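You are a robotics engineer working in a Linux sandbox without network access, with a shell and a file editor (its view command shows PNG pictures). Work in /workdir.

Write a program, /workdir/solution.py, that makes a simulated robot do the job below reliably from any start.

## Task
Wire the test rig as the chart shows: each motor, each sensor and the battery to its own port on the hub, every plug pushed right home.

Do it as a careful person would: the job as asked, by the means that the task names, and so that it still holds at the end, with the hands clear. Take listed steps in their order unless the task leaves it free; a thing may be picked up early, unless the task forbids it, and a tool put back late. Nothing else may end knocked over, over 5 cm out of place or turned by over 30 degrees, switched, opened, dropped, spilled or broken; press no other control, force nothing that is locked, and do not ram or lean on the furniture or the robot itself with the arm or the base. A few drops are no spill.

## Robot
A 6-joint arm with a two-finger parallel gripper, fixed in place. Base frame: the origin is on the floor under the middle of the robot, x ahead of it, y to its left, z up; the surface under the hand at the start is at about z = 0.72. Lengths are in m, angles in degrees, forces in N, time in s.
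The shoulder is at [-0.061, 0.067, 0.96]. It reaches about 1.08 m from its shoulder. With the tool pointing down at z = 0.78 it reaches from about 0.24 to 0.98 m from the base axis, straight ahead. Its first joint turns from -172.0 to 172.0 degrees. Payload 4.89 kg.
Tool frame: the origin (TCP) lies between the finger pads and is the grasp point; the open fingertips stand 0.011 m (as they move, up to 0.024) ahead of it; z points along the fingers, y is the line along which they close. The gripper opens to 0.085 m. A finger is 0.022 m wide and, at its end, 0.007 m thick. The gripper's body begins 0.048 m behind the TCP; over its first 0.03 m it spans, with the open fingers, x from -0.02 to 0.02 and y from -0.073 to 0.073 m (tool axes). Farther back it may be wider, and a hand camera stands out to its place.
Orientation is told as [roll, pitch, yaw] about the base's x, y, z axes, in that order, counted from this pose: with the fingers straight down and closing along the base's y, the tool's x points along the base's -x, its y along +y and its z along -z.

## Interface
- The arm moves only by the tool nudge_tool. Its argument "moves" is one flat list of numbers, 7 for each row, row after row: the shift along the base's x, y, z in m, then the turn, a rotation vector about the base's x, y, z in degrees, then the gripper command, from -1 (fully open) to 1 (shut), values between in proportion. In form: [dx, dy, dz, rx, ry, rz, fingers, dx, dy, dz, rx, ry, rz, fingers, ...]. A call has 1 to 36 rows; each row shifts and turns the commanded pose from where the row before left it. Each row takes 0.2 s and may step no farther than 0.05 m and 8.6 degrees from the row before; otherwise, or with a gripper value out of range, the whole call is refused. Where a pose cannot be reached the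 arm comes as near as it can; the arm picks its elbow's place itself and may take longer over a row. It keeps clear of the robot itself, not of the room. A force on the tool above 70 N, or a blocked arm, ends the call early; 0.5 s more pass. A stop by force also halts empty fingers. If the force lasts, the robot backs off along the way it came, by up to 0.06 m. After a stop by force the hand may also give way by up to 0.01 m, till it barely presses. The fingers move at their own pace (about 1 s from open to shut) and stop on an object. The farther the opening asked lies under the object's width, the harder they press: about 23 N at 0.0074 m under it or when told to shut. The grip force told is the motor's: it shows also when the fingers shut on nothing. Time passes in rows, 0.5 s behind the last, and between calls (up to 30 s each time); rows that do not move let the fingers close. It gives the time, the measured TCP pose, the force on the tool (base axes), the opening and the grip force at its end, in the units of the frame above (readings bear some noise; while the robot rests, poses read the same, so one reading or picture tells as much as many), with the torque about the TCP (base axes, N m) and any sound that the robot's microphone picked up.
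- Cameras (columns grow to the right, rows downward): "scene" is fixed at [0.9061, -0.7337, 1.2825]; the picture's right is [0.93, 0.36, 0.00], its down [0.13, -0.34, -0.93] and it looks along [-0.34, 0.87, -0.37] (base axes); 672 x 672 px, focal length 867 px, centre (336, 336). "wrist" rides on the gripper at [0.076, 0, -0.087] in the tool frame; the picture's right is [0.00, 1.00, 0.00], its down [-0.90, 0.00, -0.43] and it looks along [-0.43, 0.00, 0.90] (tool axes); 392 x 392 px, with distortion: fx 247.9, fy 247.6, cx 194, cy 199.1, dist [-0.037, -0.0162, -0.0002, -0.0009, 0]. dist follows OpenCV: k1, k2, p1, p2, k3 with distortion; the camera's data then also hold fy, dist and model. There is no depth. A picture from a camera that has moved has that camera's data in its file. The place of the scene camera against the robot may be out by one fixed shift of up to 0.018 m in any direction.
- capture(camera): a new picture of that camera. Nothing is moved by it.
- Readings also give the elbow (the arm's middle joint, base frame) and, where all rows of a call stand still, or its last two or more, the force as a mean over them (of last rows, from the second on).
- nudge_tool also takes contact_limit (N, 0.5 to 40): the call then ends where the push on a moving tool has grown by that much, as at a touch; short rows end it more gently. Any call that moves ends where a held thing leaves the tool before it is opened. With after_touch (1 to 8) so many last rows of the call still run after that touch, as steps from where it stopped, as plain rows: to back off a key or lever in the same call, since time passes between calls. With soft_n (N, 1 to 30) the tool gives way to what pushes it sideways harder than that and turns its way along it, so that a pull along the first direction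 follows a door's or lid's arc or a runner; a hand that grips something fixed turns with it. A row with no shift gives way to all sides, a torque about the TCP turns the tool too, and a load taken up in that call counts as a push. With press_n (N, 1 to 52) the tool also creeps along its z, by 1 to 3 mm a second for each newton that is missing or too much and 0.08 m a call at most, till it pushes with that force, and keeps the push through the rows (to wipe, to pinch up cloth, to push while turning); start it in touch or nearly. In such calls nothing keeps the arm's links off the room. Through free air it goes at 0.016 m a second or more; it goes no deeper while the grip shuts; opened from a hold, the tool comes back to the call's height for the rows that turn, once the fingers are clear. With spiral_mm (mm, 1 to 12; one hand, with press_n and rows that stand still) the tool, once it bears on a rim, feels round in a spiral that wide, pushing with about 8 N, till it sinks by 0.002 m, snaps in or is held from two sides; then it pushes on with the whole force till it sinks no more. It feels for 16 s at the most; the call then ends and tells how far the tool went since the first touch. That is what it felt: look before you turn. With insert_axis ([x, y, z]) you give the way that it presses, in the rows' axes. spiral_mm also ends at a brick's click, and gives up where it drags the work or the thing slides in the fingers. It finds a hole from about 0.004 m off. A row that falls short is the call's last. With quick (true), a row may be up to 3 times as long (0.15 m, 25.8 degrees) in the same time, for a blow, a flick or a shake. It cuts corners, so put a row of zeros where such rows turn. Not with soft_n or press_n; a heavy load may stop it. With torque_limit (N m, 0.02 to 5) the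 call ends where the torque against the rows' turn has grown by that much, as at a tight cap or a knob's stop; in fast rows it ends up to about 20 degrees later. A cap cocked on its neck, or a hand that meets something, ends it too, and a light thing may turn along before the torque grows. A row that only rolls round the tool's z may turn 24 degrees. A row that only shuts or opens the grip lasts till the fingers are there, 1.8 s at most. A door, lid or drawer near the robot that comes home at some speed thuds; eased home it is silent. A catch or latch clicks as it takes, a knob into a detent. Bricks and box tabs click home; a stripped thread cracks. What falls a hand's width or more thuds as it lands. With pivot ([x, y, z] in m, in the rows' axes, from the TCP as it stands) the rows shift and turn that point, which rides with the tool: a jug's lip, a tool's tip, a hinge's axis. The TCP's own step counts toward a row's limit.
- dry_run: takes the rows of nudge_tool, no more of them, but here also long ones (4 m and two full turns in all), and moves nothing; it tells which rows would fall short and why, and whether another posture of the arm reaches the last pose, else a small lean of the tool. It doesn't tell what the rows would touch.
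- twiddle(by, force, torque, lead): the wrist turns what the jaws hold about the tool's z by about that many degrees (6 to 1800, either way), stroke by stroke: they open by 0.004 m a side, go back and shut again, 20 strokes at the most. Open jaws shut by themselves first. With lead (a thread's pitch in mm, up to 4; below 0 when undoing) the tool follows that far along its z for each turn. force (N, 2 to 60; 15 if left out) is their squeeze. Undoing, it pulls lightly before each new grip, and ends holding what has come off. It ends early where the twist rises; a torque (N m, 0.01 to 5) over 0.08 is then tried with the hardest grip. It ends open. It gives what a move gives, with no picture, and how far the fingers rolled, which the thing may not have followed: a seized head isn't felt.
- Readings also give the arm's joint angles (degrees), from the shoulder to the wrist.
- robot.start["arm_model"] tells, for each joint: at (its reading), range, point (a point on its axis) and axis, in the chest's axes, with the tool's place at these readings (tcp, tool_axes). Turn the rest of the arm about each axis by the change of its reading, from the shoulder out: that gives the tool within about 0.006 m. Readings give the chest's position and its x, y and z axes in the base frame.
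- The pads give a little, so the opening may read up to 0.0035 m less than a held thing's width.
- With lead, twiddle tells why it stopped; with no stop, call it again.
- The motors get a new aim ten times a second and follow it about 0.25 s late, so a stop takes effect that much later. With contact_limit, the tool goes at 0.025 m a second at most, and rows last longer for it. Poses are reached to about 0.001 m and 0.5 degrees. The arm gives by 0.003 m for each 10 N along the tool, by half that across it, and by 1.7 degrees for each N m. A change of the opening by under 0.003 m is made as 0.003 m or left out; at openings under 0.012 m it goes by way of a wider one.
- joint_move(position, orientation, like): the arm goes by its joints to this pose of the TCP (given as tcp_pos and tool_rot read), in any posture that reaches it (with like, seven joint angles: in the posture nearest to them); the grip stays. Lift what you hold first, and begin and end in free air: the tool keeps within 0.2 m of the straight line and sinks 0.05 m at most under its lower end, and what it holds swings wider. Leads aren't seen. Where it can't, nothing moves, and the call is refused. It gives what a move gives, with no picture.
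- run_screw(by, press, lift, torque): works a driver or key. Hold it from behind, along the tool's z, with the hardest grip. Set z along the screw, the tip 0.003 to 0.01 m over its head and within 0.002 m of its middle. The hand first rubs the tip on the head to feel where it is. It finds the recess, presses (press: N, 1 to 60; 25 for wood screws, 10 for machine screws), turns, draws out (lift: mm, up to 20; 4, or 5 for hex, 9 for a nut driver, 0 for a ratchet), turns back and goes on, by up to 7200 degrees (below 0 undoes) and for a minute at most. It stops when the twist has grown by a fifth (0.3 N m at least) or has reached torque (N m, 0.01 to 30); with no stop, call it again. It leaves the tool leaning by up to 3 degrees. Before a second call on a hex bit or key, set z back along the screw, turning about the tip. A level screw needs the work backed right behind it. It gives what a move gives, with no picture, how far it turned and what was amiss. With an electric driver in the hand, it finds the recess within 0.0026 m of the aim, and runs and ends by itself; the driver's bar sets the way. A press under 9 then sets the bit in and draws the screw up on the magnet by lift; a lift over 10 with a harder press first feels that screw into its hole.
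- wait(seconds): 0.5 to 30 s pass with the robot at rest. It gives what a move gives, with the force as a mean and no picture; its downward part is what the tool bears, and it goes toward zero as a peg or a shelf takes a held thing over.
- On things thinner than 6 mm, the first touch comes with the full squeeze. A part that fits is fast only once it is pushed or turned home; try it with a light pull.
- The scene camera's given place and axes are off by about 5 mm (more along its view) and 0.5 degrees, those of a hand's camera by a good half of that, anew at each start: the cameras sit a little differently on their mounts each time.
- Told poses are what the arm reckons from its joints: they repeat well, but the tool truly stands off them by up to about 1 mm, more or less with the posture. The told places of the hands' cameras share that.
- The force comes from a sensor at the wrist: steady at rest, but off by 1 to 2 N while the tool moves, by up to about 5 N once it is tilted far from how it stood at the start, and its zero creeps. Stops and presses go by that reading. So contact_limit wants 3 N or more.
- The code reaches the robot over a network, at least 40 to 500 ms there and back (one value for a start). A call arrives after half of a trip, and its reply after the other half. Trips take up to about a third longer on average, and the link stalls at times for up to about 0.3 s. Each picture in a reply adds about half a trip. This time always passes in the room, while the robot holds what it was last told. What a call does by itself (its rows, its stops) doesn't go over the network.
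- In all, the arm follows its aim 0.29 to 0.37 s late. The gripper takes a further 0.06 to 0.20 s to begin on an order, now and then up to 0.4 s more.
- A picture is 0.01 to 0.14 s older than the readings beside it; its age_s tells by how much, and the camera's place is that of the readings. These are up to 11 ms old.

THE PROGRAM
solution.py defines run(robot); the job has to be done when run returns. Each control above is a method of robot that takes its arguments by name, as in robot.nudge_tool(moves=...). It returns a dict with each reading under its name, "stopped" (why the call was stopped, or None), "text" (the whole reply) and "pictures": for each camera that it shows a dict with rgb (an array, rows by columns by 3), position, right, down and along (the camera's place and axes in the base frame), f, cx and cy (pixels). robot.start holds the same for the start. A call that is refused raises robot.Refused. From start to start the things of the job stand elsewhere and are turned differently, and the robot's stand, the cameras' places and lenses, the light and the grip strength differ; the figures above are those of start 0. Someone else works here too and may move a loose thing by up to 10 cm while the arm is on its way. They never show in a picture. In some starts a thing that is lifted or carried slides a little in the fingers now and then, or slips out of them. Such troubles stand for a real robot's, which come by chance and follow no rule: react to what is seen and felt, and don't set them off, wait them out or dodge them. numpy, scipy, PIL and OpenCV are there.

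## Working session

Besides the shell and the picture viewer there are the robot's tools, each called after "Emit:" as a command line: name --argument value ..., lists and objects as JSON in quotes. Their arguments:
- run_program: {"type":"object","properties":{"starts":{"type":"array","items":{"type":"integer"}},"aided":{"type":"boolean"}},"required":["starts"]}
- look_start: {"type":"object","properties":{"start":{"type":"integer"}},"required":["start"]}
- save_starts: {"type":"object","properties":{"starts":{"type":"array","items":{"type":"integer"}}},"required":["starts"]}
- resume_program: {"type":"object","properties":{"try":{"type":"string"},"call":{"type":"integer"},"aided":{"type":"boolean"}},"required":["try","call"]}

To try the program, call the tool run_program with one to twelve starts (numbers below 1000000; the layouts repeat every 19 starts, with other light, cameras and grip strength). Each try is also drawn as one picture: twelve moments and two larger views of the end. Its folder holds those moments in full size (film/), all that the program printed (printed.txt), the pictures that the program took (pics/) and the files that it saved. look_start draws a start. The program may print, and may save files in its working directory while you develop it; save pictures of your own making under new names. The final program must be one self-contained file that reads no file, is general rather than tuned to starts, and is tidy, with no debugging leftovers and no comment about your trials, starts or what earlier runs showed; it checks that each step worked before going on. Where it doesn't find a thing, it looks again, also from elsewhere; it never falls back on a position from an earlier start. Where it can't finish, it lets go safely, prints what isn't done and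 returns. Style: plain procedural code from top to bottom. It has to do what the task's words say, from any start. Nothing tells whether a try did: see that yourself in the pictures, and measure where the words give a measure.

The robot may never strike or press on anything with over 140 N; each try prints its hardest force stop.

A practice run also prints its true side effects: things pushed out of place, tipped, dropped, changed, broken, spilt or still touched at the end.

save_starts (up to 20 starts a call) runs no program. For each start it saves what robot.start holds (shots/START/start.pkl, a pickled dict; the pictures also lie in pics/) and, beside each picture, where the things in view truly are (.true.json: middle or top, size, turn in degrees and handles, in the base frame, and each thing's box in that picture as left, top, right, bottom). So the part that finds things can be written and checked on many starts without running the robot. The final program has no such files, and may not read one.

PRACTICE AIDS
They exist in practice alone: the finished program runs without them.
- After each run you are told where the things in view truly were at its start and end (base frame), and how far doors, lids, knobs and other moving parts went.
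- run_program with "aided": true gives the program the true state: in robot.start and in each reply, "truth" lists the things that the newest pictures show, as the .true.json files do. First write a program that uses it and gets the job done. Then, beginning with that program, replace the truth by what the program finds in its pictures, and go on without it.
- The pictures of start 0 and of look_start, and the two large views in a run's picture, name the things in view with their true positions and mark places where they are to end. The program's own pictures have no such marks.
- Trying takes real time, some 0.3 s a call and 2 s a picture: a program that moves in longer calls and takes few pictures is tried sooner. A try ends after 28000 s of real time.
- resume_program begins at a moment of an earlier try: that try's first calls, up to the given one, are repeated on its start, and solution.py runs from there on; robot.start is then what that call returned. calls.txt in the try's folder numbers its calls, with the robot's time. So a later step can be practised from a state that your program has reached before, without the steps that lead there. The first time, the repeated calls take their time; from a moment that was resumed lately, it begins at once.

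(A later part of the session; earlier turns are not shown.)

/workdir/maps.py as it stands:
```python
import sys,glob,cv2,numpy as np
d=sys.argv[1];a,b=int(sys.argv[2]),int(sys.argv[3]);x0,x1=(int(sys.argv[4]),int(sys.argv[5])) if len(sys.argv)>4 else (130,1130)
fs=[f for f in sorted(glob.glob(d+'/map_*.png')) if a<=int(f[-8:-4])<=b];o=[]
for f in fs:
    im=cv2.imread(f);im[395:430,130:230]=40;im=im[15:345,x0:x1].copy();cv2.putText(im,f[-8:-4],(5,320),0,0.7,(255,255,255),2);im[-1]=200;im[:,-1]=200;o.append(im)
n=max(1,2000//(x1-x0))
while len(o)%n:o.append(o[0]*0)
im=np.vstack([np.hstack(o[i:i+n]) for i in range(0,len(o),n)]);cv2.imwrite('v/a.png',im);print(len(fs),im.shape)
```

View /workdir/v/a.png

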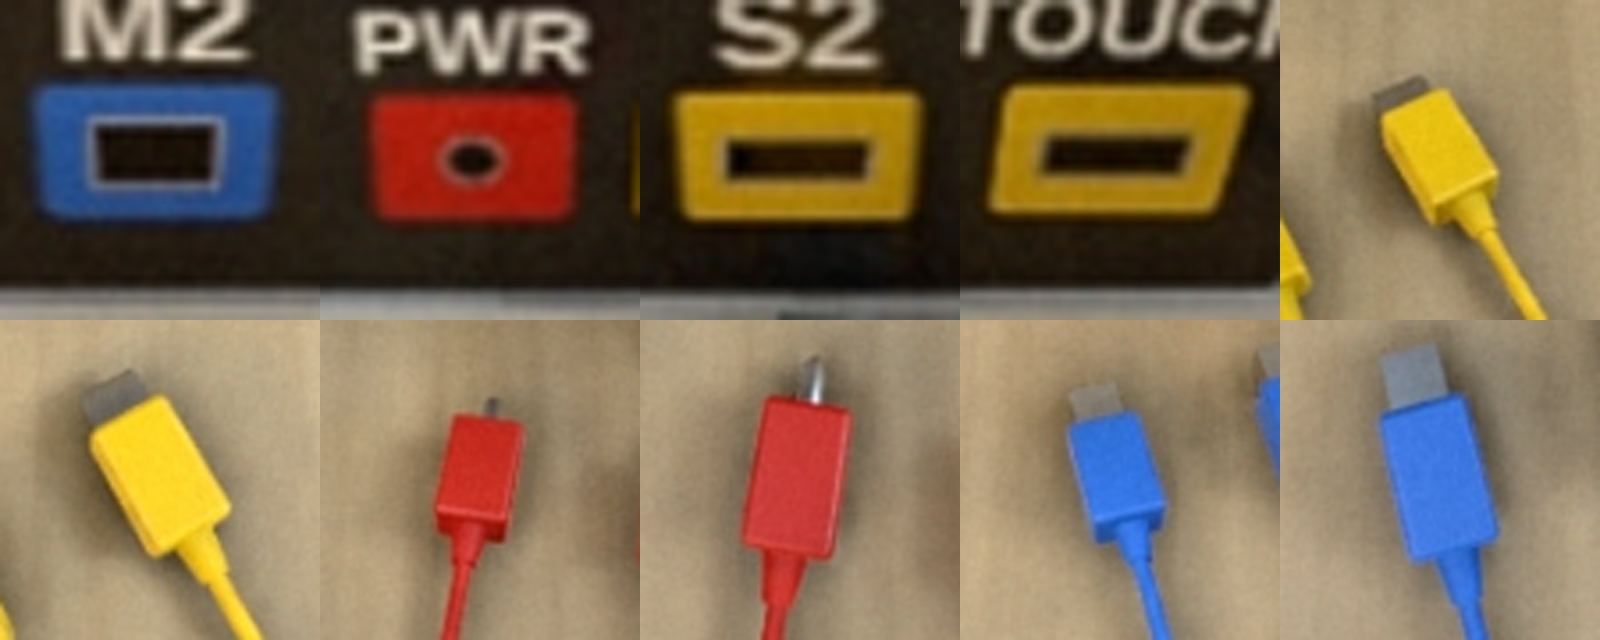

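Emit:
run_program --starts '[19,27,25,35,29,23,32,28,33,36]' --aided false

```text
start 19: the program ran to its end; ended at 2678 s after 1582 calls; force stops 0; side effects: none; picture: runs/014_start19/film.png
truly, at the start (base frame, m): blue lead middle [0.256, 0.481, 0.723]; blue plug middle [0.284, 0.605, 0.727], turned -24.0 degrees; blue plug middle [0.33, 0.585, 0.727], turned -24.0 degrees; blue lead middle [0.336, 0.407, 0.723]; blue plug middle [0.394, 0.52, 0.727], turned -39.0 degrees; blue plug middle [0.433, 0.488, 0.727], turned -39.0 degrees; blue lead middle [0.379, 0.288, 0.725]; blue plug middle [0.435, 0.407, 0.727], turned -36.0 degrees; blue plug middle [0.469, 0.371, 0.727], turned -39.0 degrees; red lead middle [0.433, 0.375, 0.728]; red plug middle [0.539, 0.438, 0.727], turned -72.0 degrees; red plug middle [0.555, 0.391, 0.727], turned -71.0 degrees; yellow lead middle [0.44, 0.232, 0.724]; yellow plug middle [0.533, 0.314, 0.727], turned -60.0 degrees; yellow plug middle [0.559, 0.272, 0.727], turned -61.0 degrees; yellow lead middle [0.668, 0.118, 0.725]
truly, at the end (base frame, m): blue lead middle [0.374, 0.472, 0.737]; blue plug middle [0.54, 0.453, 0.752], turned -45.0 degrees; blue lead middle [0.458, 0.403, 0.737]; blue plug middle [0.459, 0.533, 0.752], turned -45.0 degrees; blue plug middle [0.516, 0.477, 0.752], turned -45.0 degrees; blue lead middle [0.412, 0.428, 0.737]; blue plug middle [0.564, 0.429, 0.752], turned -45.0 degrees; red lead middle [0.555, 0.287, 0.74]; red plug middle [0.587, 0.403, 0.752], turned -45.0 degrees; red plug middle [0.718, 0.272, 0.752], turned -45.0 degrees; yellow lead middle [0.629, 0.231, 0.736]; yellow plug middle [0.659, 0.331, 0.752], turned -45.0 degrees; yellow plug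 middle [0.771, 0.219, 0.752], turned -45.0 degrees; yellow lead middle [0.677, 0.191, 0.738]; yellow plug middle [0.635, 0.355, 0.752], turned -45.0 degrees; yellow plug middle [0.858, 0.132, 0.752], turned -45.0 degrees
All seven leads are wired as the chart shows.
real 3710 cpu 319

start 27: the program ran to its end; ended at 2224 s after 1134 calls; force stops 0; side effects: none; picture: runs/014_start27/film.png
truly, at the start (base frame, m): blue lead middle [0.258, 0.694, 0.723]; blue plug middle [0.368, 0.758, 0.727], turned -71.0 degrees; blue plug middle [0.384, 0.71, 0.727], turned -71.0 degrees; blue lead middle [0.391, 0.42, 0.723]; blue plug middle [0.452, 0.536, 0.727], turned -38.0 degrees; blue plug middle [0.479, 0.503, 0.728], turned -30.0 degrees; blue lead middle [0.417, 0.525, 0.723]; blue plug middle [0.521, 0.598, 0.727], turned -67.0 degrees; blue plug middle [0.541, 0.552, 0.727], turned -68.0 degrees; red lead middle [0.506, 0.44, 0.724]; red plug middle [0.6, 0.521, 0.727], turned -61.0 degrees; red plug middle [0.626, 0.478, 0.727], turned -61.0 degrees; yellow lead middle [0.547, 0.323, 0.723]; yellow plug middle [0.644, 0.402, 0.727], turned -62.0 degrees; yellow plug middle [0.667, 0.358, 0.727], turned -62.0 degrees; yellow lead middle [0.706, 0.268, 0.723]
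truly, at the end (base frame, m): blue lead middle [0.444, 0.613, 0.739]; blue plug middle [0.424, 0.781, 0.752], turned -45.0 degrees; blue plug middle [0.611, 0.594, 0.752], turned -45.0 degrees; blue lead middle [0.471, 0.562, 0.733]; blue plug middle [0.53, 0.675, 0.752], turned -45.0 degrees; blue plug middle [0.587, 0.618, 0.752], turned -45.0 degrees; blue lead middle [0.477, 0.569, 0.737]; blue plug middle [0.477, 0.728, 0.752], turned -45.0 degrees; blue plug middle [0.635, 0.57, 0.752], turned -46.0 degrees; red lead middle [0.635, 0.407, 0.735]; red plug middle [0.658, 0.545, 0.752], turned -46.0 degrees; red plug middle [0.789, 0.414, 0.752], turned -45.0 degrees; yellow lead middle [0.702, 0.337, 0.732]; yellow plug middle [0.73, 0.472, 0.752], turned -45.0 degrees; yellow plug middle [0.842, 0.361, 0.752], turned -45.0 degrees; yellow lead middle [0.716, 0.349, 0.738]
All seven leads are wired as the chart shows.
real 2883 cpu 229

start 25: the program ran to its end; ended at 2900 s after 1957 calls; force stops 0; side effects: none; picture: runs/014_start25/film.png
truly, at the start (base frame, m): blue lead middle [0.309, 0.62, 0.723]; blue plug middle [0.423, 0.677, 0.727], turned -75.0 degrees; blue plug middle [0.436, 0.629, 0.727], turned -75.0 degrees; blue lead middle [0.378, 0.538, 0.723]; blue plug middle [0.49, 0.597, 0.727], turned -73.0 degrees; blue plug middle [0.505, 0.55, 0.727], turned -73.0 degrees; blue lead middle [0.474, 0.389, 0.724]; blue plug middle [0.533, 0.503, 0.727], turned -39.0 degrees; blue plug middle [0.573, 0.469, 0.728], turned -38.0 degrees; red lead middle [0.566, 0.431, 0.723]; red plug middle [0.598, 0.553, 0.727], turned -28.0 degrees; red plug middle [0.643, 0.53, 0.727], turned -27.0 degrees; yellow lead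 middle [0.625, 0.244, 0.724]; yellow plug middle [0.691, 0.352, 0.727], turned -45.0 degrees; yellow plug middle [0.726, 0.316, 0.727], turned -45.0 degrees; yellow lead middle [0.682, 0.281, 0.723]
truly, at the end (base frame, m): blue lead middle [0.479, 0.578, 0.739]; blue plug middle [0.459, 0.745, 0.752], turned -45.0 degrees; blue plug middle [0.646, 0.559, 0.752], turned -46.0 degrees; blue lead middle [0.513, 0.534, 0.737]; blue plug middle [0.513, 0.692, 0.752], turned -45.0 degrees; blue plug middle [0.67, 0.534, 0.752], turned -45.0 degrees; blue lead middle [0.51, 0.522, 0.733]; blue plug middle [0.566, 0.639, 0.752], turned -45.0 degrees; blue plug middle [0.622, 0.583, 0.752], turned -45.0 degrees; red lead middle [0.686, 0.358, 0.732]; red plug middle [0.693, 0.509, 0.752], turned -45.0 degrees; red plug middle [0.824, 0.378, 0.752], turned -45.0 degrees; yellow lead middle [0.768, 0.319, 0.754]; yellow plug middle [0.765, 0.437, 0.752], turned -45.0 degrees; yellow plug middle [0.877, 0.325, 0.752], turned -45.0 degrees; yellow lead middle [0.789, 0.242, 0.736]
Not done: COLOUR is not properly wired to S1.
real 4040 cpu 427

start 35: the program ran to its end; ended at 1817 s after 1119 calls; force stops 0; side effects: none; picture: runs/014_start35/film.png
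truly, at the start (base frame, m): blue lead middle [0.232, 0.362, 0.723]; blue plug middle [0.335, 0.437, 0.727], turned -65.0 degrees; blue plug middle [0.356, 0.392, 0.727], turned -65.0 degrees; blue lead middle [0.371, 0.41, 0.729]; blue plug middle [0.489, 0.453, 0.727], turned -82.0 degrees; blue plug middle [0.497, 0.403, 0.727], turned -82.0 degrees; blue lead middle [0.418, 0.29, 0.723]; blue plug middle [0.534, 0.342, 0.727], turned -77.0 degrees; blue plug middle [0.545, 0.293, 0.727], turned -77.0 degrees; red lead middle [0.566, 0.144, 0.723]; red plug middle [0.593, 0.266, 0.727], turned -24.0 degrees; red plug middle [0.639, 0.246, 0.727], turned -24.0 degrees; yellow lead middle [0.646, 0.107, 0.723]; yellow plug middle [0.693, 0.22, 0.727], turned -28.0 degrees; yellow plug middle [0.737, 0.196, 0.727], turned -28.0 degrees; yellow lead middle [0.628, -0.028, 0.723]
truly, at the end (base frame, m): blue lead middle [0.444, 0.401, 0.74]; blue plug middle [0.424, 0.569, 0.752], turned -45.0 degrees; blue plug middle [0.611, 0.382, 0.752], turned -45.0 degrees; blue lead middle [0.475, 0.358, 0.737]; blue plug middle [0.477, 0.516, 0.752], turned -45.0 degrees; blue plug middle [0.635, 0.358, 0.752], turned -46.0 degrees; blue lead middle [0.473, 0.347, 0.733]; blue plug middle [0.53, 0.463, 0.752], turned -45.0 degrees; blue plug middle [0.587, 0.406, 0.752], turned -45.0 degrees; red lead middle [0.641, 0.187, 0.735]; red plug middle [0.658, 0.333, 0.752], turned -45.0 degrees; red plug middle [0.788, 0.202, 0.751], turned -45.0 degrees; yellow lead middle [0.698, 0.128, 0.733]; yellow plug middle [0.73, 0.26, 0.752], turned -45.0 degrees; yellow plug middle [0.842, 0.149, 0.752], turned -45.0 degrees; yellow lead middle [0.716, 0.137, 0.739]
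All seven leads are wired as the chart shows.
real 2555 cpu 235

start 29: the program ran to its end; ended at 2393 s after 1355 calls; force stops 0; side effects: none; picture: runs/014_start29/film.png
truly, at the start (base frame, m): blue lead middle [0.276, 0.653, 0.723]; blue plug middle [0.355, 0.752, 0.727], turned -50.0 degrees; blue plug middle [0.387, 0.714, 0.727], turned -50.0 degrees; blue lead middle [0.35, 0.519, 0.723]; blue plug middle [0.427, 0.62, 0.727], turned -48.0 degrees; blue plug middle [0.46, 0.583, 0.728], turned -48.0 degrees; blue lead middle [0.469, 0.537, 0.723]; blue plug middle [0.498, 0.662, 0.727], turned -58.0 degrees; blue plug middle [0.524, 0.62, 0.727], turned -58.0 degrees; red lead middle [0.545, 0.386, 0.723]; red plug middle [0.606, 0.496, 0.727], turned -41.0 degrees; red plug middle [0.644, 0.464, 0.727], turned -41.0 degrees; yellow lead middle [0.665, 0.336, 0.723]; yellow plug middle [0.73, 0.443, 0.727], turned -43.0 degrees; yellow plug middle [0.766, 0.409, 0.727], turned -43.0 degrees; yellow lead middle [0.63, 0.217, 0.723]
truly, at the end (base frame, m): blue lead middle [0.445, 0.613, 0.736]; blue plug middle [0.424, 0.781, 0.752], turned -45.0 degrees; blue plug middle [0.611, 0.594, 0.752], turned -45.0 degrees; blue lead middle [0.561, 0.559, 0.742]; blue plug middle [0.53, 0.675, 0.752], turned -45.0 degrees; blue plug middle [0.587, 0.618, 0.752], turned -45.0 degrees; blue lead middle [0.504, 0.585, 0.737]; blue plug middle [0.635, 0.57, 0.752], turned -45.0 degrees; blue plug middle [0.477, 0.728, 0.752], turned -45.0 degrees; red lead middle [0.642, 0.398, 0.735]; red plug middle [0.658, 0.545, 0.752], turned -45.0 degrees; red plug middle [0.788, 0.414, 0.752], turned -45.0 degrees; yellow lead middle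 [0.701, 0.337, 0.733]; yellow plug middle [0.73, 0.472, 0.752], turned -45.0 degrees; yellow plug middle [0.842, 0.361, 0.752], turned -45.0 degrees; yellow lead middle [0.716, 0.349, 0.739]
All seven leads are wired as the chart shows.
real 3012 cpu 258

start 23: the program ran to its end; ended at 1889 s after 1314 calls; force stops 0; side effects: none; picture: runs/014_start23/film.png
truly, at the start (base frame, m): blue lead middle [0.276, 0.462, 0.723]; blue plug middle [0.317, 0.582, 0.727], turned -31.0 degrees; blue plug middle [0.36, 0.556, 0.727], turned -31.0 degrees; blue lead middle [0.431, 0.492, 0.723]; blue plug middle [0.467, 0.603, 0.727], turned -12.0 degrees; blue plug middle [0.516, 0.592, 0.727], turned -12.0 degrees; blue lead middle [0.432, 0.408, 0.723]; blue plug middle [0.502, 0.514, 0.727], turned -45.0 degrees; blue plug middle [0.538, 0.479, 0.727], turned -45.0 degrees; red lead middle [0.625, 0.333, 0.723]; red plug middle [0.632, 0.466, 0.727], turned -11.0 degrees; red plug middle [0.676, 0.439, 0.727], turned -13.0 degrees; yellow lead middle [0.645, 0.209, 0.724]; yellow plug middle [0.64, 0.334, 0.728], turned -10.0 degrees; yellow plug middle [0.689, 0.325, 0.727], turned -9.0 degrees; yellow lead middle [0.595, 0.199, 0.726]
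truly, at the end (base frame, m): blue lead middle [0.444, 0.542, 0.738]; blue plug middle [0.424, 0.71, 0.752], turned -45.0 degrees; blue plug middle [0.611, 0.523, 0.752], turned -45.0 degrees; blue lead middle [0.471, 0.508, 0.736]; blue plug middle [0.477, 0.657, 0.752], turned -45.0 degrees; blue plug middle [0.635, 0.499, 0.752], turned -45.0 degrees; blue lead middle [0.473, 0.488, 0.733]; blue plug middle [0.53, 0.604, 0.752], turned -45.0 degrees; blue plug middle [0.587, 0.547, 0.752], turned -45.0 degrees; red lead middle [0.642, 0.328, 0.735]; red plug middle [0.658, 0.474, 0.752], turned -45.0 degrees; red plug middle [0.788, 0.343, 0.752], turned -45.0 degrees; yellow lead middle [0.705, 0.263, 0.732]; yellow plug middle [0.73, 0.402, 0.752], turned -45.0 degrees; yellow plug middle [0.842, 0.29, 0.752], turned -45.0 degrees; yellow lead middle [0.715, 0.279, 0.738]
All seven leads are wired as the chart shows.
real 2727 cpu 263

start 32: the program ran to its end; ended at 2141 s after 1394 calls; force stops 0; side effects: none; picture: runs/014_start32/film.png
truly, at the start (base frame, m): blue lead middle [0.278, 0.625, 0.723]; blue plug middle [0.342, 0.735, 0.727], turned -41.0 degrees; blue plug middle [0.379, 0.702, 0.727], turned -41.0 degrees; blue lead middle [0.345, 0.515, 0.725]; blue plug middle [0.387, 0.633, 0.728], turned -27.0 degrees; blue plug middle [0.417, 0.618, 0.727], turned -26.0 degrees; blue lead middle [0.401, 0.585, 0.723]; blue plug middle [0.468, 0.692, 0.727], turned -44.0 degrees; blue plug middle [0.505, 0.658, 0.727], turned -43.0 degrees; red lead middle [0.476, 0.419, 0.723]; red plug middle [0.547, 0.522, 0.727], turned -46.0 degrees; red plug middle [0.582, 0.486, 0.727], turned -46.0 degrees; yellow lead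 middle [0.546, 0.336, 0.723]; yellow plug middle [0.603, 0.448, 0.727], turned -38.0 degrees; yellow plug middle [0.642, 0.417, 0.727], turned -38.0 degrees; yellow lead middle [0.593, 0.276, 0.723]
truly, at the end (base frame, m): blue lead middle [0.409, 0.648, 0.739]; blue plug middle [0.389, 0.816, 0.752], turned -45.0 degrees; blue plug middle [0.575, 0.629, 0.752], turned -45.0 degrees; blue lead middle [0.433, 0.599, 0.734]; blue plug middle [0.495, 0.71, 0.752], turned -45.0 degrees; blue plug middle [0.551, 0.654, 0.752], turned -45.0 degrees; blue lead middle [0.44, 0.607, 0.736]; blue plug middle [0.442, 0.763, 0.752], turned -45.0 degrees; blue plug middle [0.599, 0.605, 0.752], turned -46.0 degrees; red lead middle [0.607, 0.434, 0.735]; red plug middle [0.622, 0.58, 0.752], turned -45.0 degrees; red plug middle [0.753, 0.449, 0.752], turned -45.0 degrees; yellow lead middle [0.666, 0.372, 0.733]; yellow plug middle [0.695, 0.508, 0.752], turned -45.0 degrees; yellow plug middle [0.806, 0.396, 0.752], turned -45.0 degrees; yellow lead middle [0.681, 0.385, 0.739]
All seven leads are wired as the chart shows.
real 3082 cpu 281

start 28: the program ran to its end; ended at 2021 s after 1155 calls; force stops 0; side effects: none; picture: runs/014_start28/film.png
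truly, at the start (base frame, m): blue lead middle [0.263, 0.581, 0.724]; blue plug middle [0.379, 0.632, 0.727], turned -78.0 degrees; blue plug middle [0.39, 0.583, 0.728], turned -78.0 degrees; blue lead middle [0.38, 0.573, 0.723]; blue plug middle [0.499, 0.619, 0.727], turned -80.0 degrees; blue plug middle [0.507, 0.57, 0.727], turned -80.0 degrees; blue lead middle [0.438, 0.459, 0.723]; blue plug middle [0.547, 0.526, 0.727], turned -59.0 degrees; blue plug middle [0.552, 0.498, 0.727], turned -60.0 degrees; red lead middle [0.554, 0.427, 0.723]; red plug middle [0.657, 0.499, 0.727], turned -65.0 degrees; red plug middle [0.678, 0.453, 0.727], turned -68.0 degrees; yellow lead middle [0.658, 0.224, 0.723]; yellow plug middle [0.679, 0.347, 0.727], turned -21.0 degrees; yellow plug middle [0.726, 0.329, 0.727], turned -21.0 degrees; yellow lead middle [0.679, 0.324, 0.728]
truly, at the end (base frame, m): blue lead middle [0.479, 0.578, 0.739]; blue plug middle [0.459, 0.745, 0.752], turned -45.0 degrees; blue plug middle [0.646, 0.559, 0.752], turned -46.0 degrees; blue lead middle [0.512, 0.535, 0.737]; blue plug middle [0.512, 0.692, 0.752], turned -45.0 degrees; blue plug middle [0.67, 0.535, 0.752], turned -45.0 degrees; blue lead middle [0.51, 0.522, 0.733]; blue plug middle [0.565, 0.639, 0.752], turned -45.0 degrees; blue plug middle [0.622, 0.583, 0.752], turned -45.0 degrees; red lead middle [0.677, 0.363, 0.735]; red plug middle [0.693, 0.509, 0.752], turned -45.0 degrees; red plug middle [0.824, 0.378, 0.752], turned -45.0 degrees; yellow lead middle [0.736, 0.302, 0.733]; yellow plug middle [0.765, 0.437, 0.752], turned -45.0 degrees; yellow plug middle [0.877, 0.325, 0.752], turned -45.0 degrees; yellow lead middle [0.75, 0.314, 0.741]
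All seven leads are wired as the chart shows.
real 2742 cpu 230

start 33: the program ran to its end; ended at 1563 s after 1071 calls; force stops 0; side effects: none; picture: runs/014_start33/film.png
truly, at the start (base frame, m): blue lead middle [0.221, 0.564, 0.723]; blue plug middle [0.294, 0.668, 0.727], turned -46.0 degrees; blue plug middle [0.329, 0.632, 0.727], turned -46.0 degrees; blue lead middle [0.264, 0.489, 0.723]; blue plug middle [0.365, 0.566, 0.727], turned -64.0 degrees; blue plug middle [0.387, 0.521, 0.727], turned -64.0 degrees; blue lead middle [0.377, 0.324, 0.723]; blue plug middle [0.4, 0.449, 0.727], turned -22.0 degrees; blue plug middle [0.446, 0.43, 0.727], turned -22.0 degrees; red lead middle [0.438, 0.265, 0.723]; red plug middle [0.495, 0.378, 0.727], turned -38.0 degrees; red plug middle [0.532, 0.346, 0.727], turned -39.0 degrees; yellow lead middle [0.444, 0.229, 0.725]; yellow plug middle [0.563, 0.301, 0.727], turned -64.0 degrees; yellow plug middle [0.553, 0.241, 0.727], turned -58.0 degrees; yellow lead middle [0.571, 0.09, 0.724]
truly, at the end (base frame, m): blue lead middle [0.337, 0.507, 0.739]; blue plug middle [0.318, 0.675, 0.752], turned -45.0 degrees; blue plug middle [0.504, 0.488, 0.752], turned -46.0 degrees; blue lead middle [0.371, 0.464, 0.737]; blue plug middle [0.371, 0.622, 0.752], turned -45.0 degrees; blue plug middle [0.529, 0.464, 0.752], turned -45.0 degrees; blue lead middle [0.368, 0.452, 0.734]; blue plug middle [0.424, 0.569, 0.752], turned -45.0 degrees; blue plug middle [0.48, 0.512, 0.752], turned -45.0 degrees; red lead middle [0.536, 0.292, 0.735]; red plug middle [0.552, 0.439, 0.752], turned -45.0 degrees; red plug middle [0.682, 0.308, 0.752], turned -45.0 degrees; yellow lead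 middle [0.595, 0.231, 0.733]; yellow plug middle [0.623, 0.367, 0.752], turned -45.0 degrees; yellow plug middle [0.735, 0.255, 0.752], turned -45.0 degrees; yellow lead middle [0.61, 0.243, 0.739]
All seven leads are wired as the chart shows.
real 2309 cpu 224

start 36: the program ran to its end; ended at 2266 s after 1204 calls; force stops 0; side effects: none; picture: runs/014_start36/film.png
truly, at the start (base frame, m): blue lead middle [0.213, 0.686, 0.723]; blue plug middle [0.329, 0.736, 0.727], turned -78.0 degrees; blue plug middle [0.34, 0.687, 0.727], turned -78.0 degrees; blue lead middle [0.292, 0.547, 0.723]; blue plug middle [0.391, 0.627, 0.727], turned -63.0 degrees; blue plug middle [0.414, 0.583, 0.727], turned -63.0 degrees; blue lead middle [0.371, 0.622, 0.724]; blue plug middle [0.478, 0.69, 0.727], turned -68.0 degrees; blue plug middle [0.497, 0.644, 0.727], turned -68.0 degrees; red lead middle [0.523, 0.416, 0.725]; red plug middle [0.548, 0.528, 0.727], turned -28.0 degrees; red plug middle [0.598, 0.526, 0.727], turned -28.0 degrees; yellow lead middle [0.542, 0.36, 0.723]; yellow plug middle [0.647, 0.449, 0.727], turned -52.0 degrees; yellow plug middle [0.643, 0.398, 0.727], turned -47.0 degrees; yellow lead middle [0.617, 0.211, 0.724]
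truly, at the end (base frame, m): blue lead middle [0.409, 0.649, 0.736]; blue plug middle [0.389, 0.816, 0.752], turned -45.0 degrees; blue plug middle [0.575, 0.63, 0.752], turned -46.0 degrees; blue lead middle [0.497, 0.618, 0.744]; blue plug middle [0.442, 0.763, 0.752], turned -45.0 degrees; blue plug middle [0.599, 0.605, 0.752], turned -45.0 degrees; blue lead middle [0.453, 0.584, 0.732]; blue plug middle [0.495, 0.71, 0.752], turned -45.0 degrees; blue plug middle [0.552, 0.653, 0.752], turned -45.0 degrees; red lead middle [0.607, 0.433, 0.735]; red plug middle [0.622, 0.58, 0.752], turned -45.0 degrees; red plug middle [0.753, 0.449, 0.752], turned -45.0 degrees; yellow lead middle [0.668, 0.37, 0.733]; yellow plug middle [0.694, 0.508, 0.752], turned -45.0 degrees; yellow plug middle [0.806, 0.396, 0.752], turned -45.0 degrees; yellow lead middle [0.688, 0.382, 0.74]
All seven leads are wired as the chart shows.
real 2937 cpu 245
```

```bash
cd /workdir; cp -r src src_old6; for s in 25 19; do echo == $s; python3 brief.py runs/014_start$s; done
```

```text
== 25
58 10 s0 B m74 R Y m80 | Y>-449 (-192 -287 -7) c0 w17.9 put [-200. -449. -45.]
 Y>-401
132 8 s0 Y m66 | Y>-353 (-62 -179 1) c0 w17.9 put [-81. -352. -45.]
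 Y>-305 S3 TOUCH
299 12 s2 B m67 R Y m56 | BATTERY (-35 50 18) c0 w17.9 OK
 PWR
389 12 s4 B m55 R Y m70 | B>45 (-110 -39 -22) c17 a12 h-2 pinch 11/5 3.2 [-42. 50.]
426 8 s4 B m52 | S1 (-44 -349 -38) cinf  pinch 10/0 2.9 [-38. 14.]
460 8 s4 Y m53 | S1 (-77 -339 8 -54 -3 -8) cinf  pinch 6/0 2.9 [-3. 40.]
 COLOUR
537 8 s5 Y m56 | S1 (-57 -320 10 -56 4 3) c80 a-6 h-6 pinch 4/0 1.9 [-100. -9.]
 S1
651 26 s5 B m67 Y[0.0] m31 proud {'TOUCH': 0.0} P TOUCH True 1.4
714 26 s5 B m67 R Y[0.0] m37 | COLOUR (-148 -104 -140) cinf  pinch 14/0 2.6 [23. 33.]
749 8 s4 Y m57 proud {'TOUCH': 0.0} P TOUCH True 2.2
781 12 s4 B m67 R Y m74 | S1 (-129 25 10 85 -3 6) c2 w18.2 x6.4 x6.5 x8.5 x6.8 x8.6 x8.9 back 0.0182 None put [-80. 35. 60.]
848 8 s4 Y m57 | COLOUR (-95 -197 -23) c9 a-8 h-8 L-5 pinch 11/4 3.2 [-58. 15.]
 COLOUR
981 26 s5 B[3.2] m62 R Y m67
981 26 s5 Y m67 | B>45 (-146 -110 -42) cinf  pinch 13/10 3.2 [-35. 83.]
1016 8 s5 B m52 | S1 (-123 -99 10 112 1 89) c2 w14.7
1052 8 s5 Y m67 | S1 (-133 -105 10 117 2 90) c7 a0 h-2 pinch 18/11 2.6 [-22. -92.]
1086 8 s4 Y m48 | COLOUR (-100 -313 10 -16 -5 1) c2 L-5 w17.9 OK
1130 8 s5 Y m63 | S1 (-163 -139 12 95 -1 13) c2 pinch 15/1 1.9 [-18. -41.]
1167 8 s5 Y m61 | S1 (-151 -151 12 96 -2 5) c11 a10 h-2 w16.0
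1207 8 s5 Y m62 | S1 (-168 -155 14 118 3 87) c8 a2 h-2 w15.4
1244 8 s5 Y m65 | S1 (-151 -152 13 98 2 89) c4 w15.4
1280 8 s5 Y m61 | S1 (-165 -155 13 114 1 86) c8 a2 h-2 w15.4
1317 8 s5 Y m65 | S2 (-170 -402 -30) c2 w17.9 OK
1360 8 s6 Y m64 | RANGE (-190 -374 -91) c2 L-15 w17.9 OK
1408 12 s7 B m67 Y m72 | B>371 (-88 311 -30) c0 w17.9 put [-80. 371. -12.]
 B>323 B>275 B>227 ARM
1605 8 s8 B m66 | M1 (-184 -33 -72) c0 w17.9 OK
1655 12 s9 B m65 Y m61 | M3 (-100 227 -7) c2 w17.9 OK
 RIGHT
1743 12 s11 B m82 Y m51 | M2 (-100 323 -8) c2 w17.9 OK
1783 8 s12 B m99 | LEFT (-83 356 61) c0 w17.9 OK
1826 10 s13 B m120 Y m40 P P P P P P P P P P P P P
1956 10 s13 B m120 R Y m30
== 19
58 10 s0 B m76 R Y m91 | Y>-449 (-34 -276 6) c0 w17.9 put [-81. -449. -47.]
 Y>-401 Y>-353 Y>-305 TOUCH
254 8 s1 Y m65 | S3 (-26 -8 18) cinf  pinch 3/0 2.3 [-49. -34.]
288 8 s1 Y m67 | S3 (-75 -39 20) c0 w17.9 OK
336 12 s2 B m52 R Y m73 | BATTERY (-45 14 -22) c0 w17.9 OK
399 12 s3 B m57 R Y m73
 PWR
447 12 s4 B m70 R Y m73 | S1 (-140 -304 -7) c2 w17.9 OK
487 8 s5 Y m50 | COLOUR (-158 -333 -76) c19 a-18 h-8 w17.9 shed back 0.0179 None put [-80. -302. -46.]
526 8 s5 Y m73 | COLOUR (-80 -302 -50) c0 w17.9 OK
573 12 s6 B m70 Y m104 | S2 (-42 -438 -23) cinf  pinch 11/0 1.6 [-35. 49.]
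610 8 s6 Y m120 | S2 (-79 -396 -32) c2 w17.9 OK
650 8 s7 Y m120 | RANGE (-101 -381 -66) c0 w17.9 OK
697 10 s8 B m70 Y m120 | B>275 (-70 219 6) c0 w17.9 put [-101. 276. 25.]
 B>227
772 8 s8 B m50 | ARM (-143 28 74) cinf  pinch 15/0 1.6 [-19. -35.]
806 8 s8 B m56 | ARM (-166 0 70) c0 pinch 30/27 2.9 [-44. -112.]
864 18 s8 B[0.0] m32 | ARM (-34 -91 27) cinf  pinch 55/44 2.3 [-60. 104.]
926 22 s8 B[0 0] m32 | M1 (-80 228 28) c0 w17.9 OK
961 6 s9 B m39 | B>275 (-179 -43 48) c0 w17.9 put False [-189. 16. 51.]
1028 22 s9 B[0.0] m35 | B>275 (-189 15 70) c12 a4 h-2 w17.9 put [-221. 275. 60.]
1067 8 s9 B m41 proud {'PWR': 2.0} P PWR True 2.8
1095 10 s9 B m51 R Y m120 | B>227 (-98 -150 9 -62 7 3) c48 pinch 36/33 2.1 [-82. 87.]
1132 8 s9 B[3.1] m40 | B>227 (-104 -106 10 -47 2 -10) c46 a24 h-2 pinch 36/25 2.3 [-41. 113.]
1166 8 s9 B m57 proud {'S3': 0.0} P S3 True 2.6
1199 10 s9 B m65 R Y m120 | B>227 (-165 2 -34) c50 a-30 h-8 pinch 18/1 1.6 [-8. 44.]
 B>227 ARM M3 RIGHT M2 LEFT
1456 6 s14 B m54 P P P P P P P P P P P P P P RANGE True 1.1
1581 10 s14 B m54 R Y m120
```

```bash
cd /workdir; python3 maps.py runs/014_start25 290 1100 470 1130
```

```text
18 (1980, 1980, 3)
```

View /workdir/v/a.png

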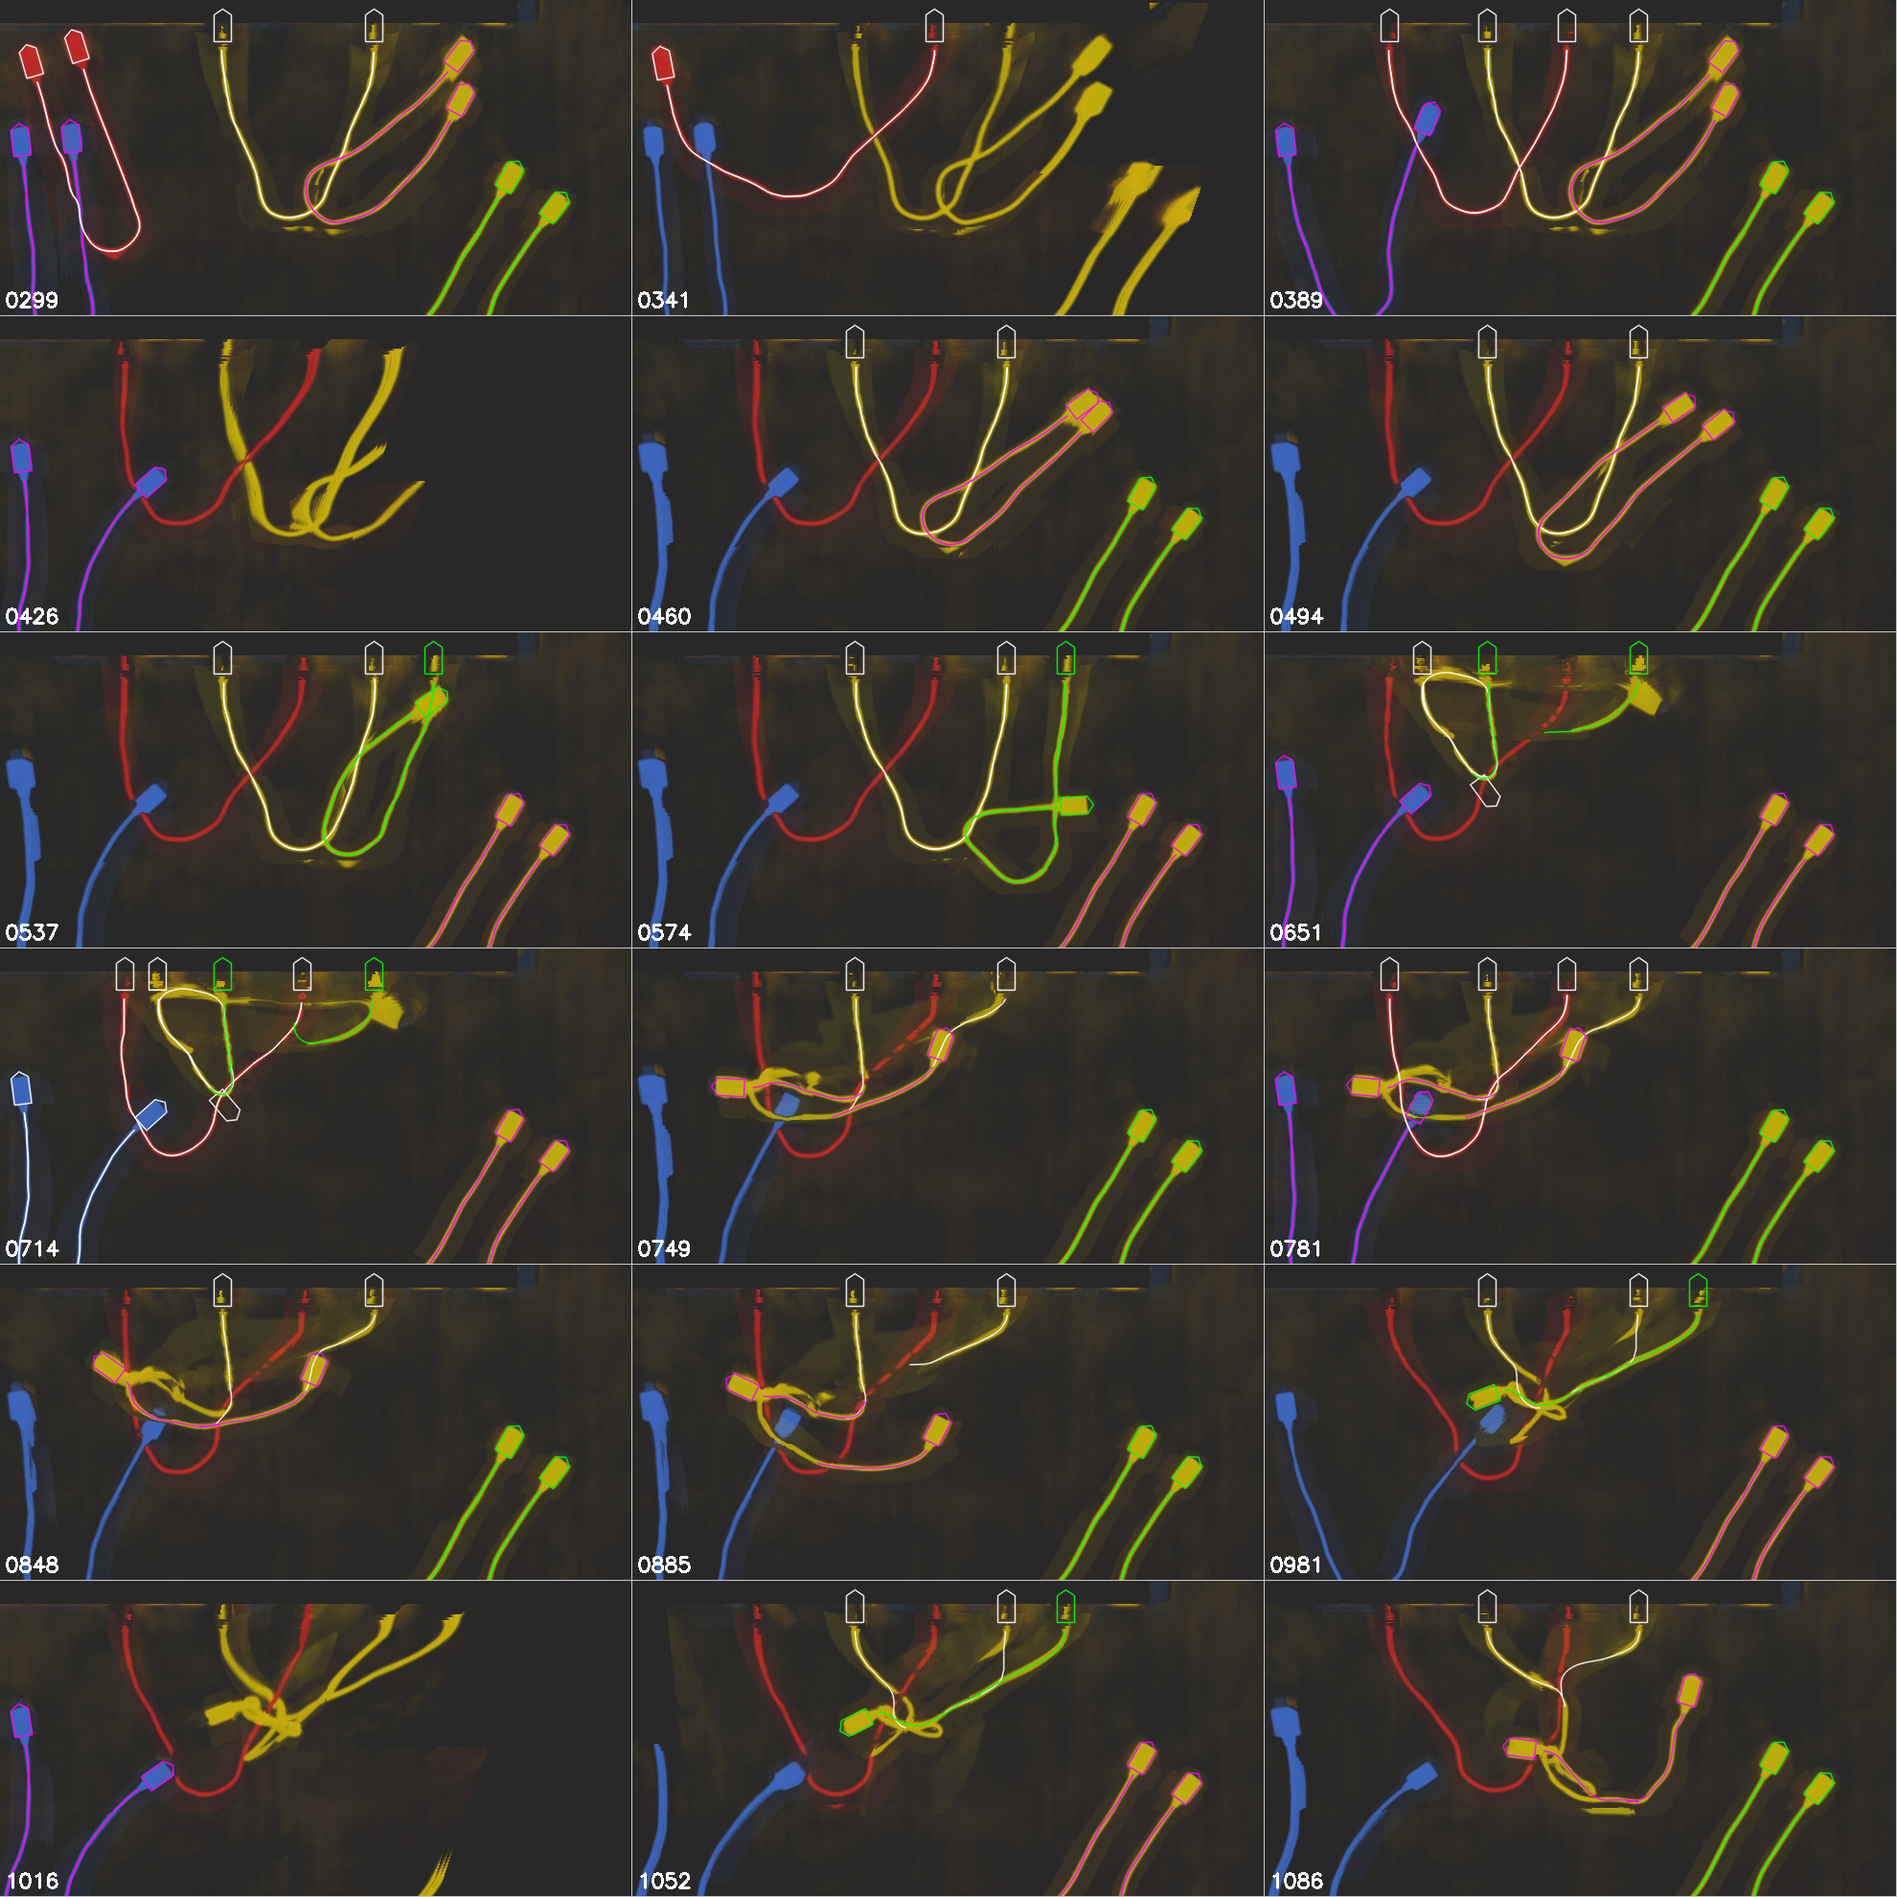

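```bash
cd /workdir; python3 maps.py runs/014_start25 0 300 470 1130; cp v/a.png v/b.png; python3 maps.py runs/014_start19 0 450 370 1030;  python3 - <<'E'
import cv2,numpy as np
a,b=cv2.imread('/workdir/v/b.png'),cv2.imread('/workdir/v/a.png')
cv2.imwrite('/workdir/v/a.png',np.vstack([a,b[330:]]))
E
```

```text
7 (990, 1980, 3)
10 (1320, 1980, 3)
```

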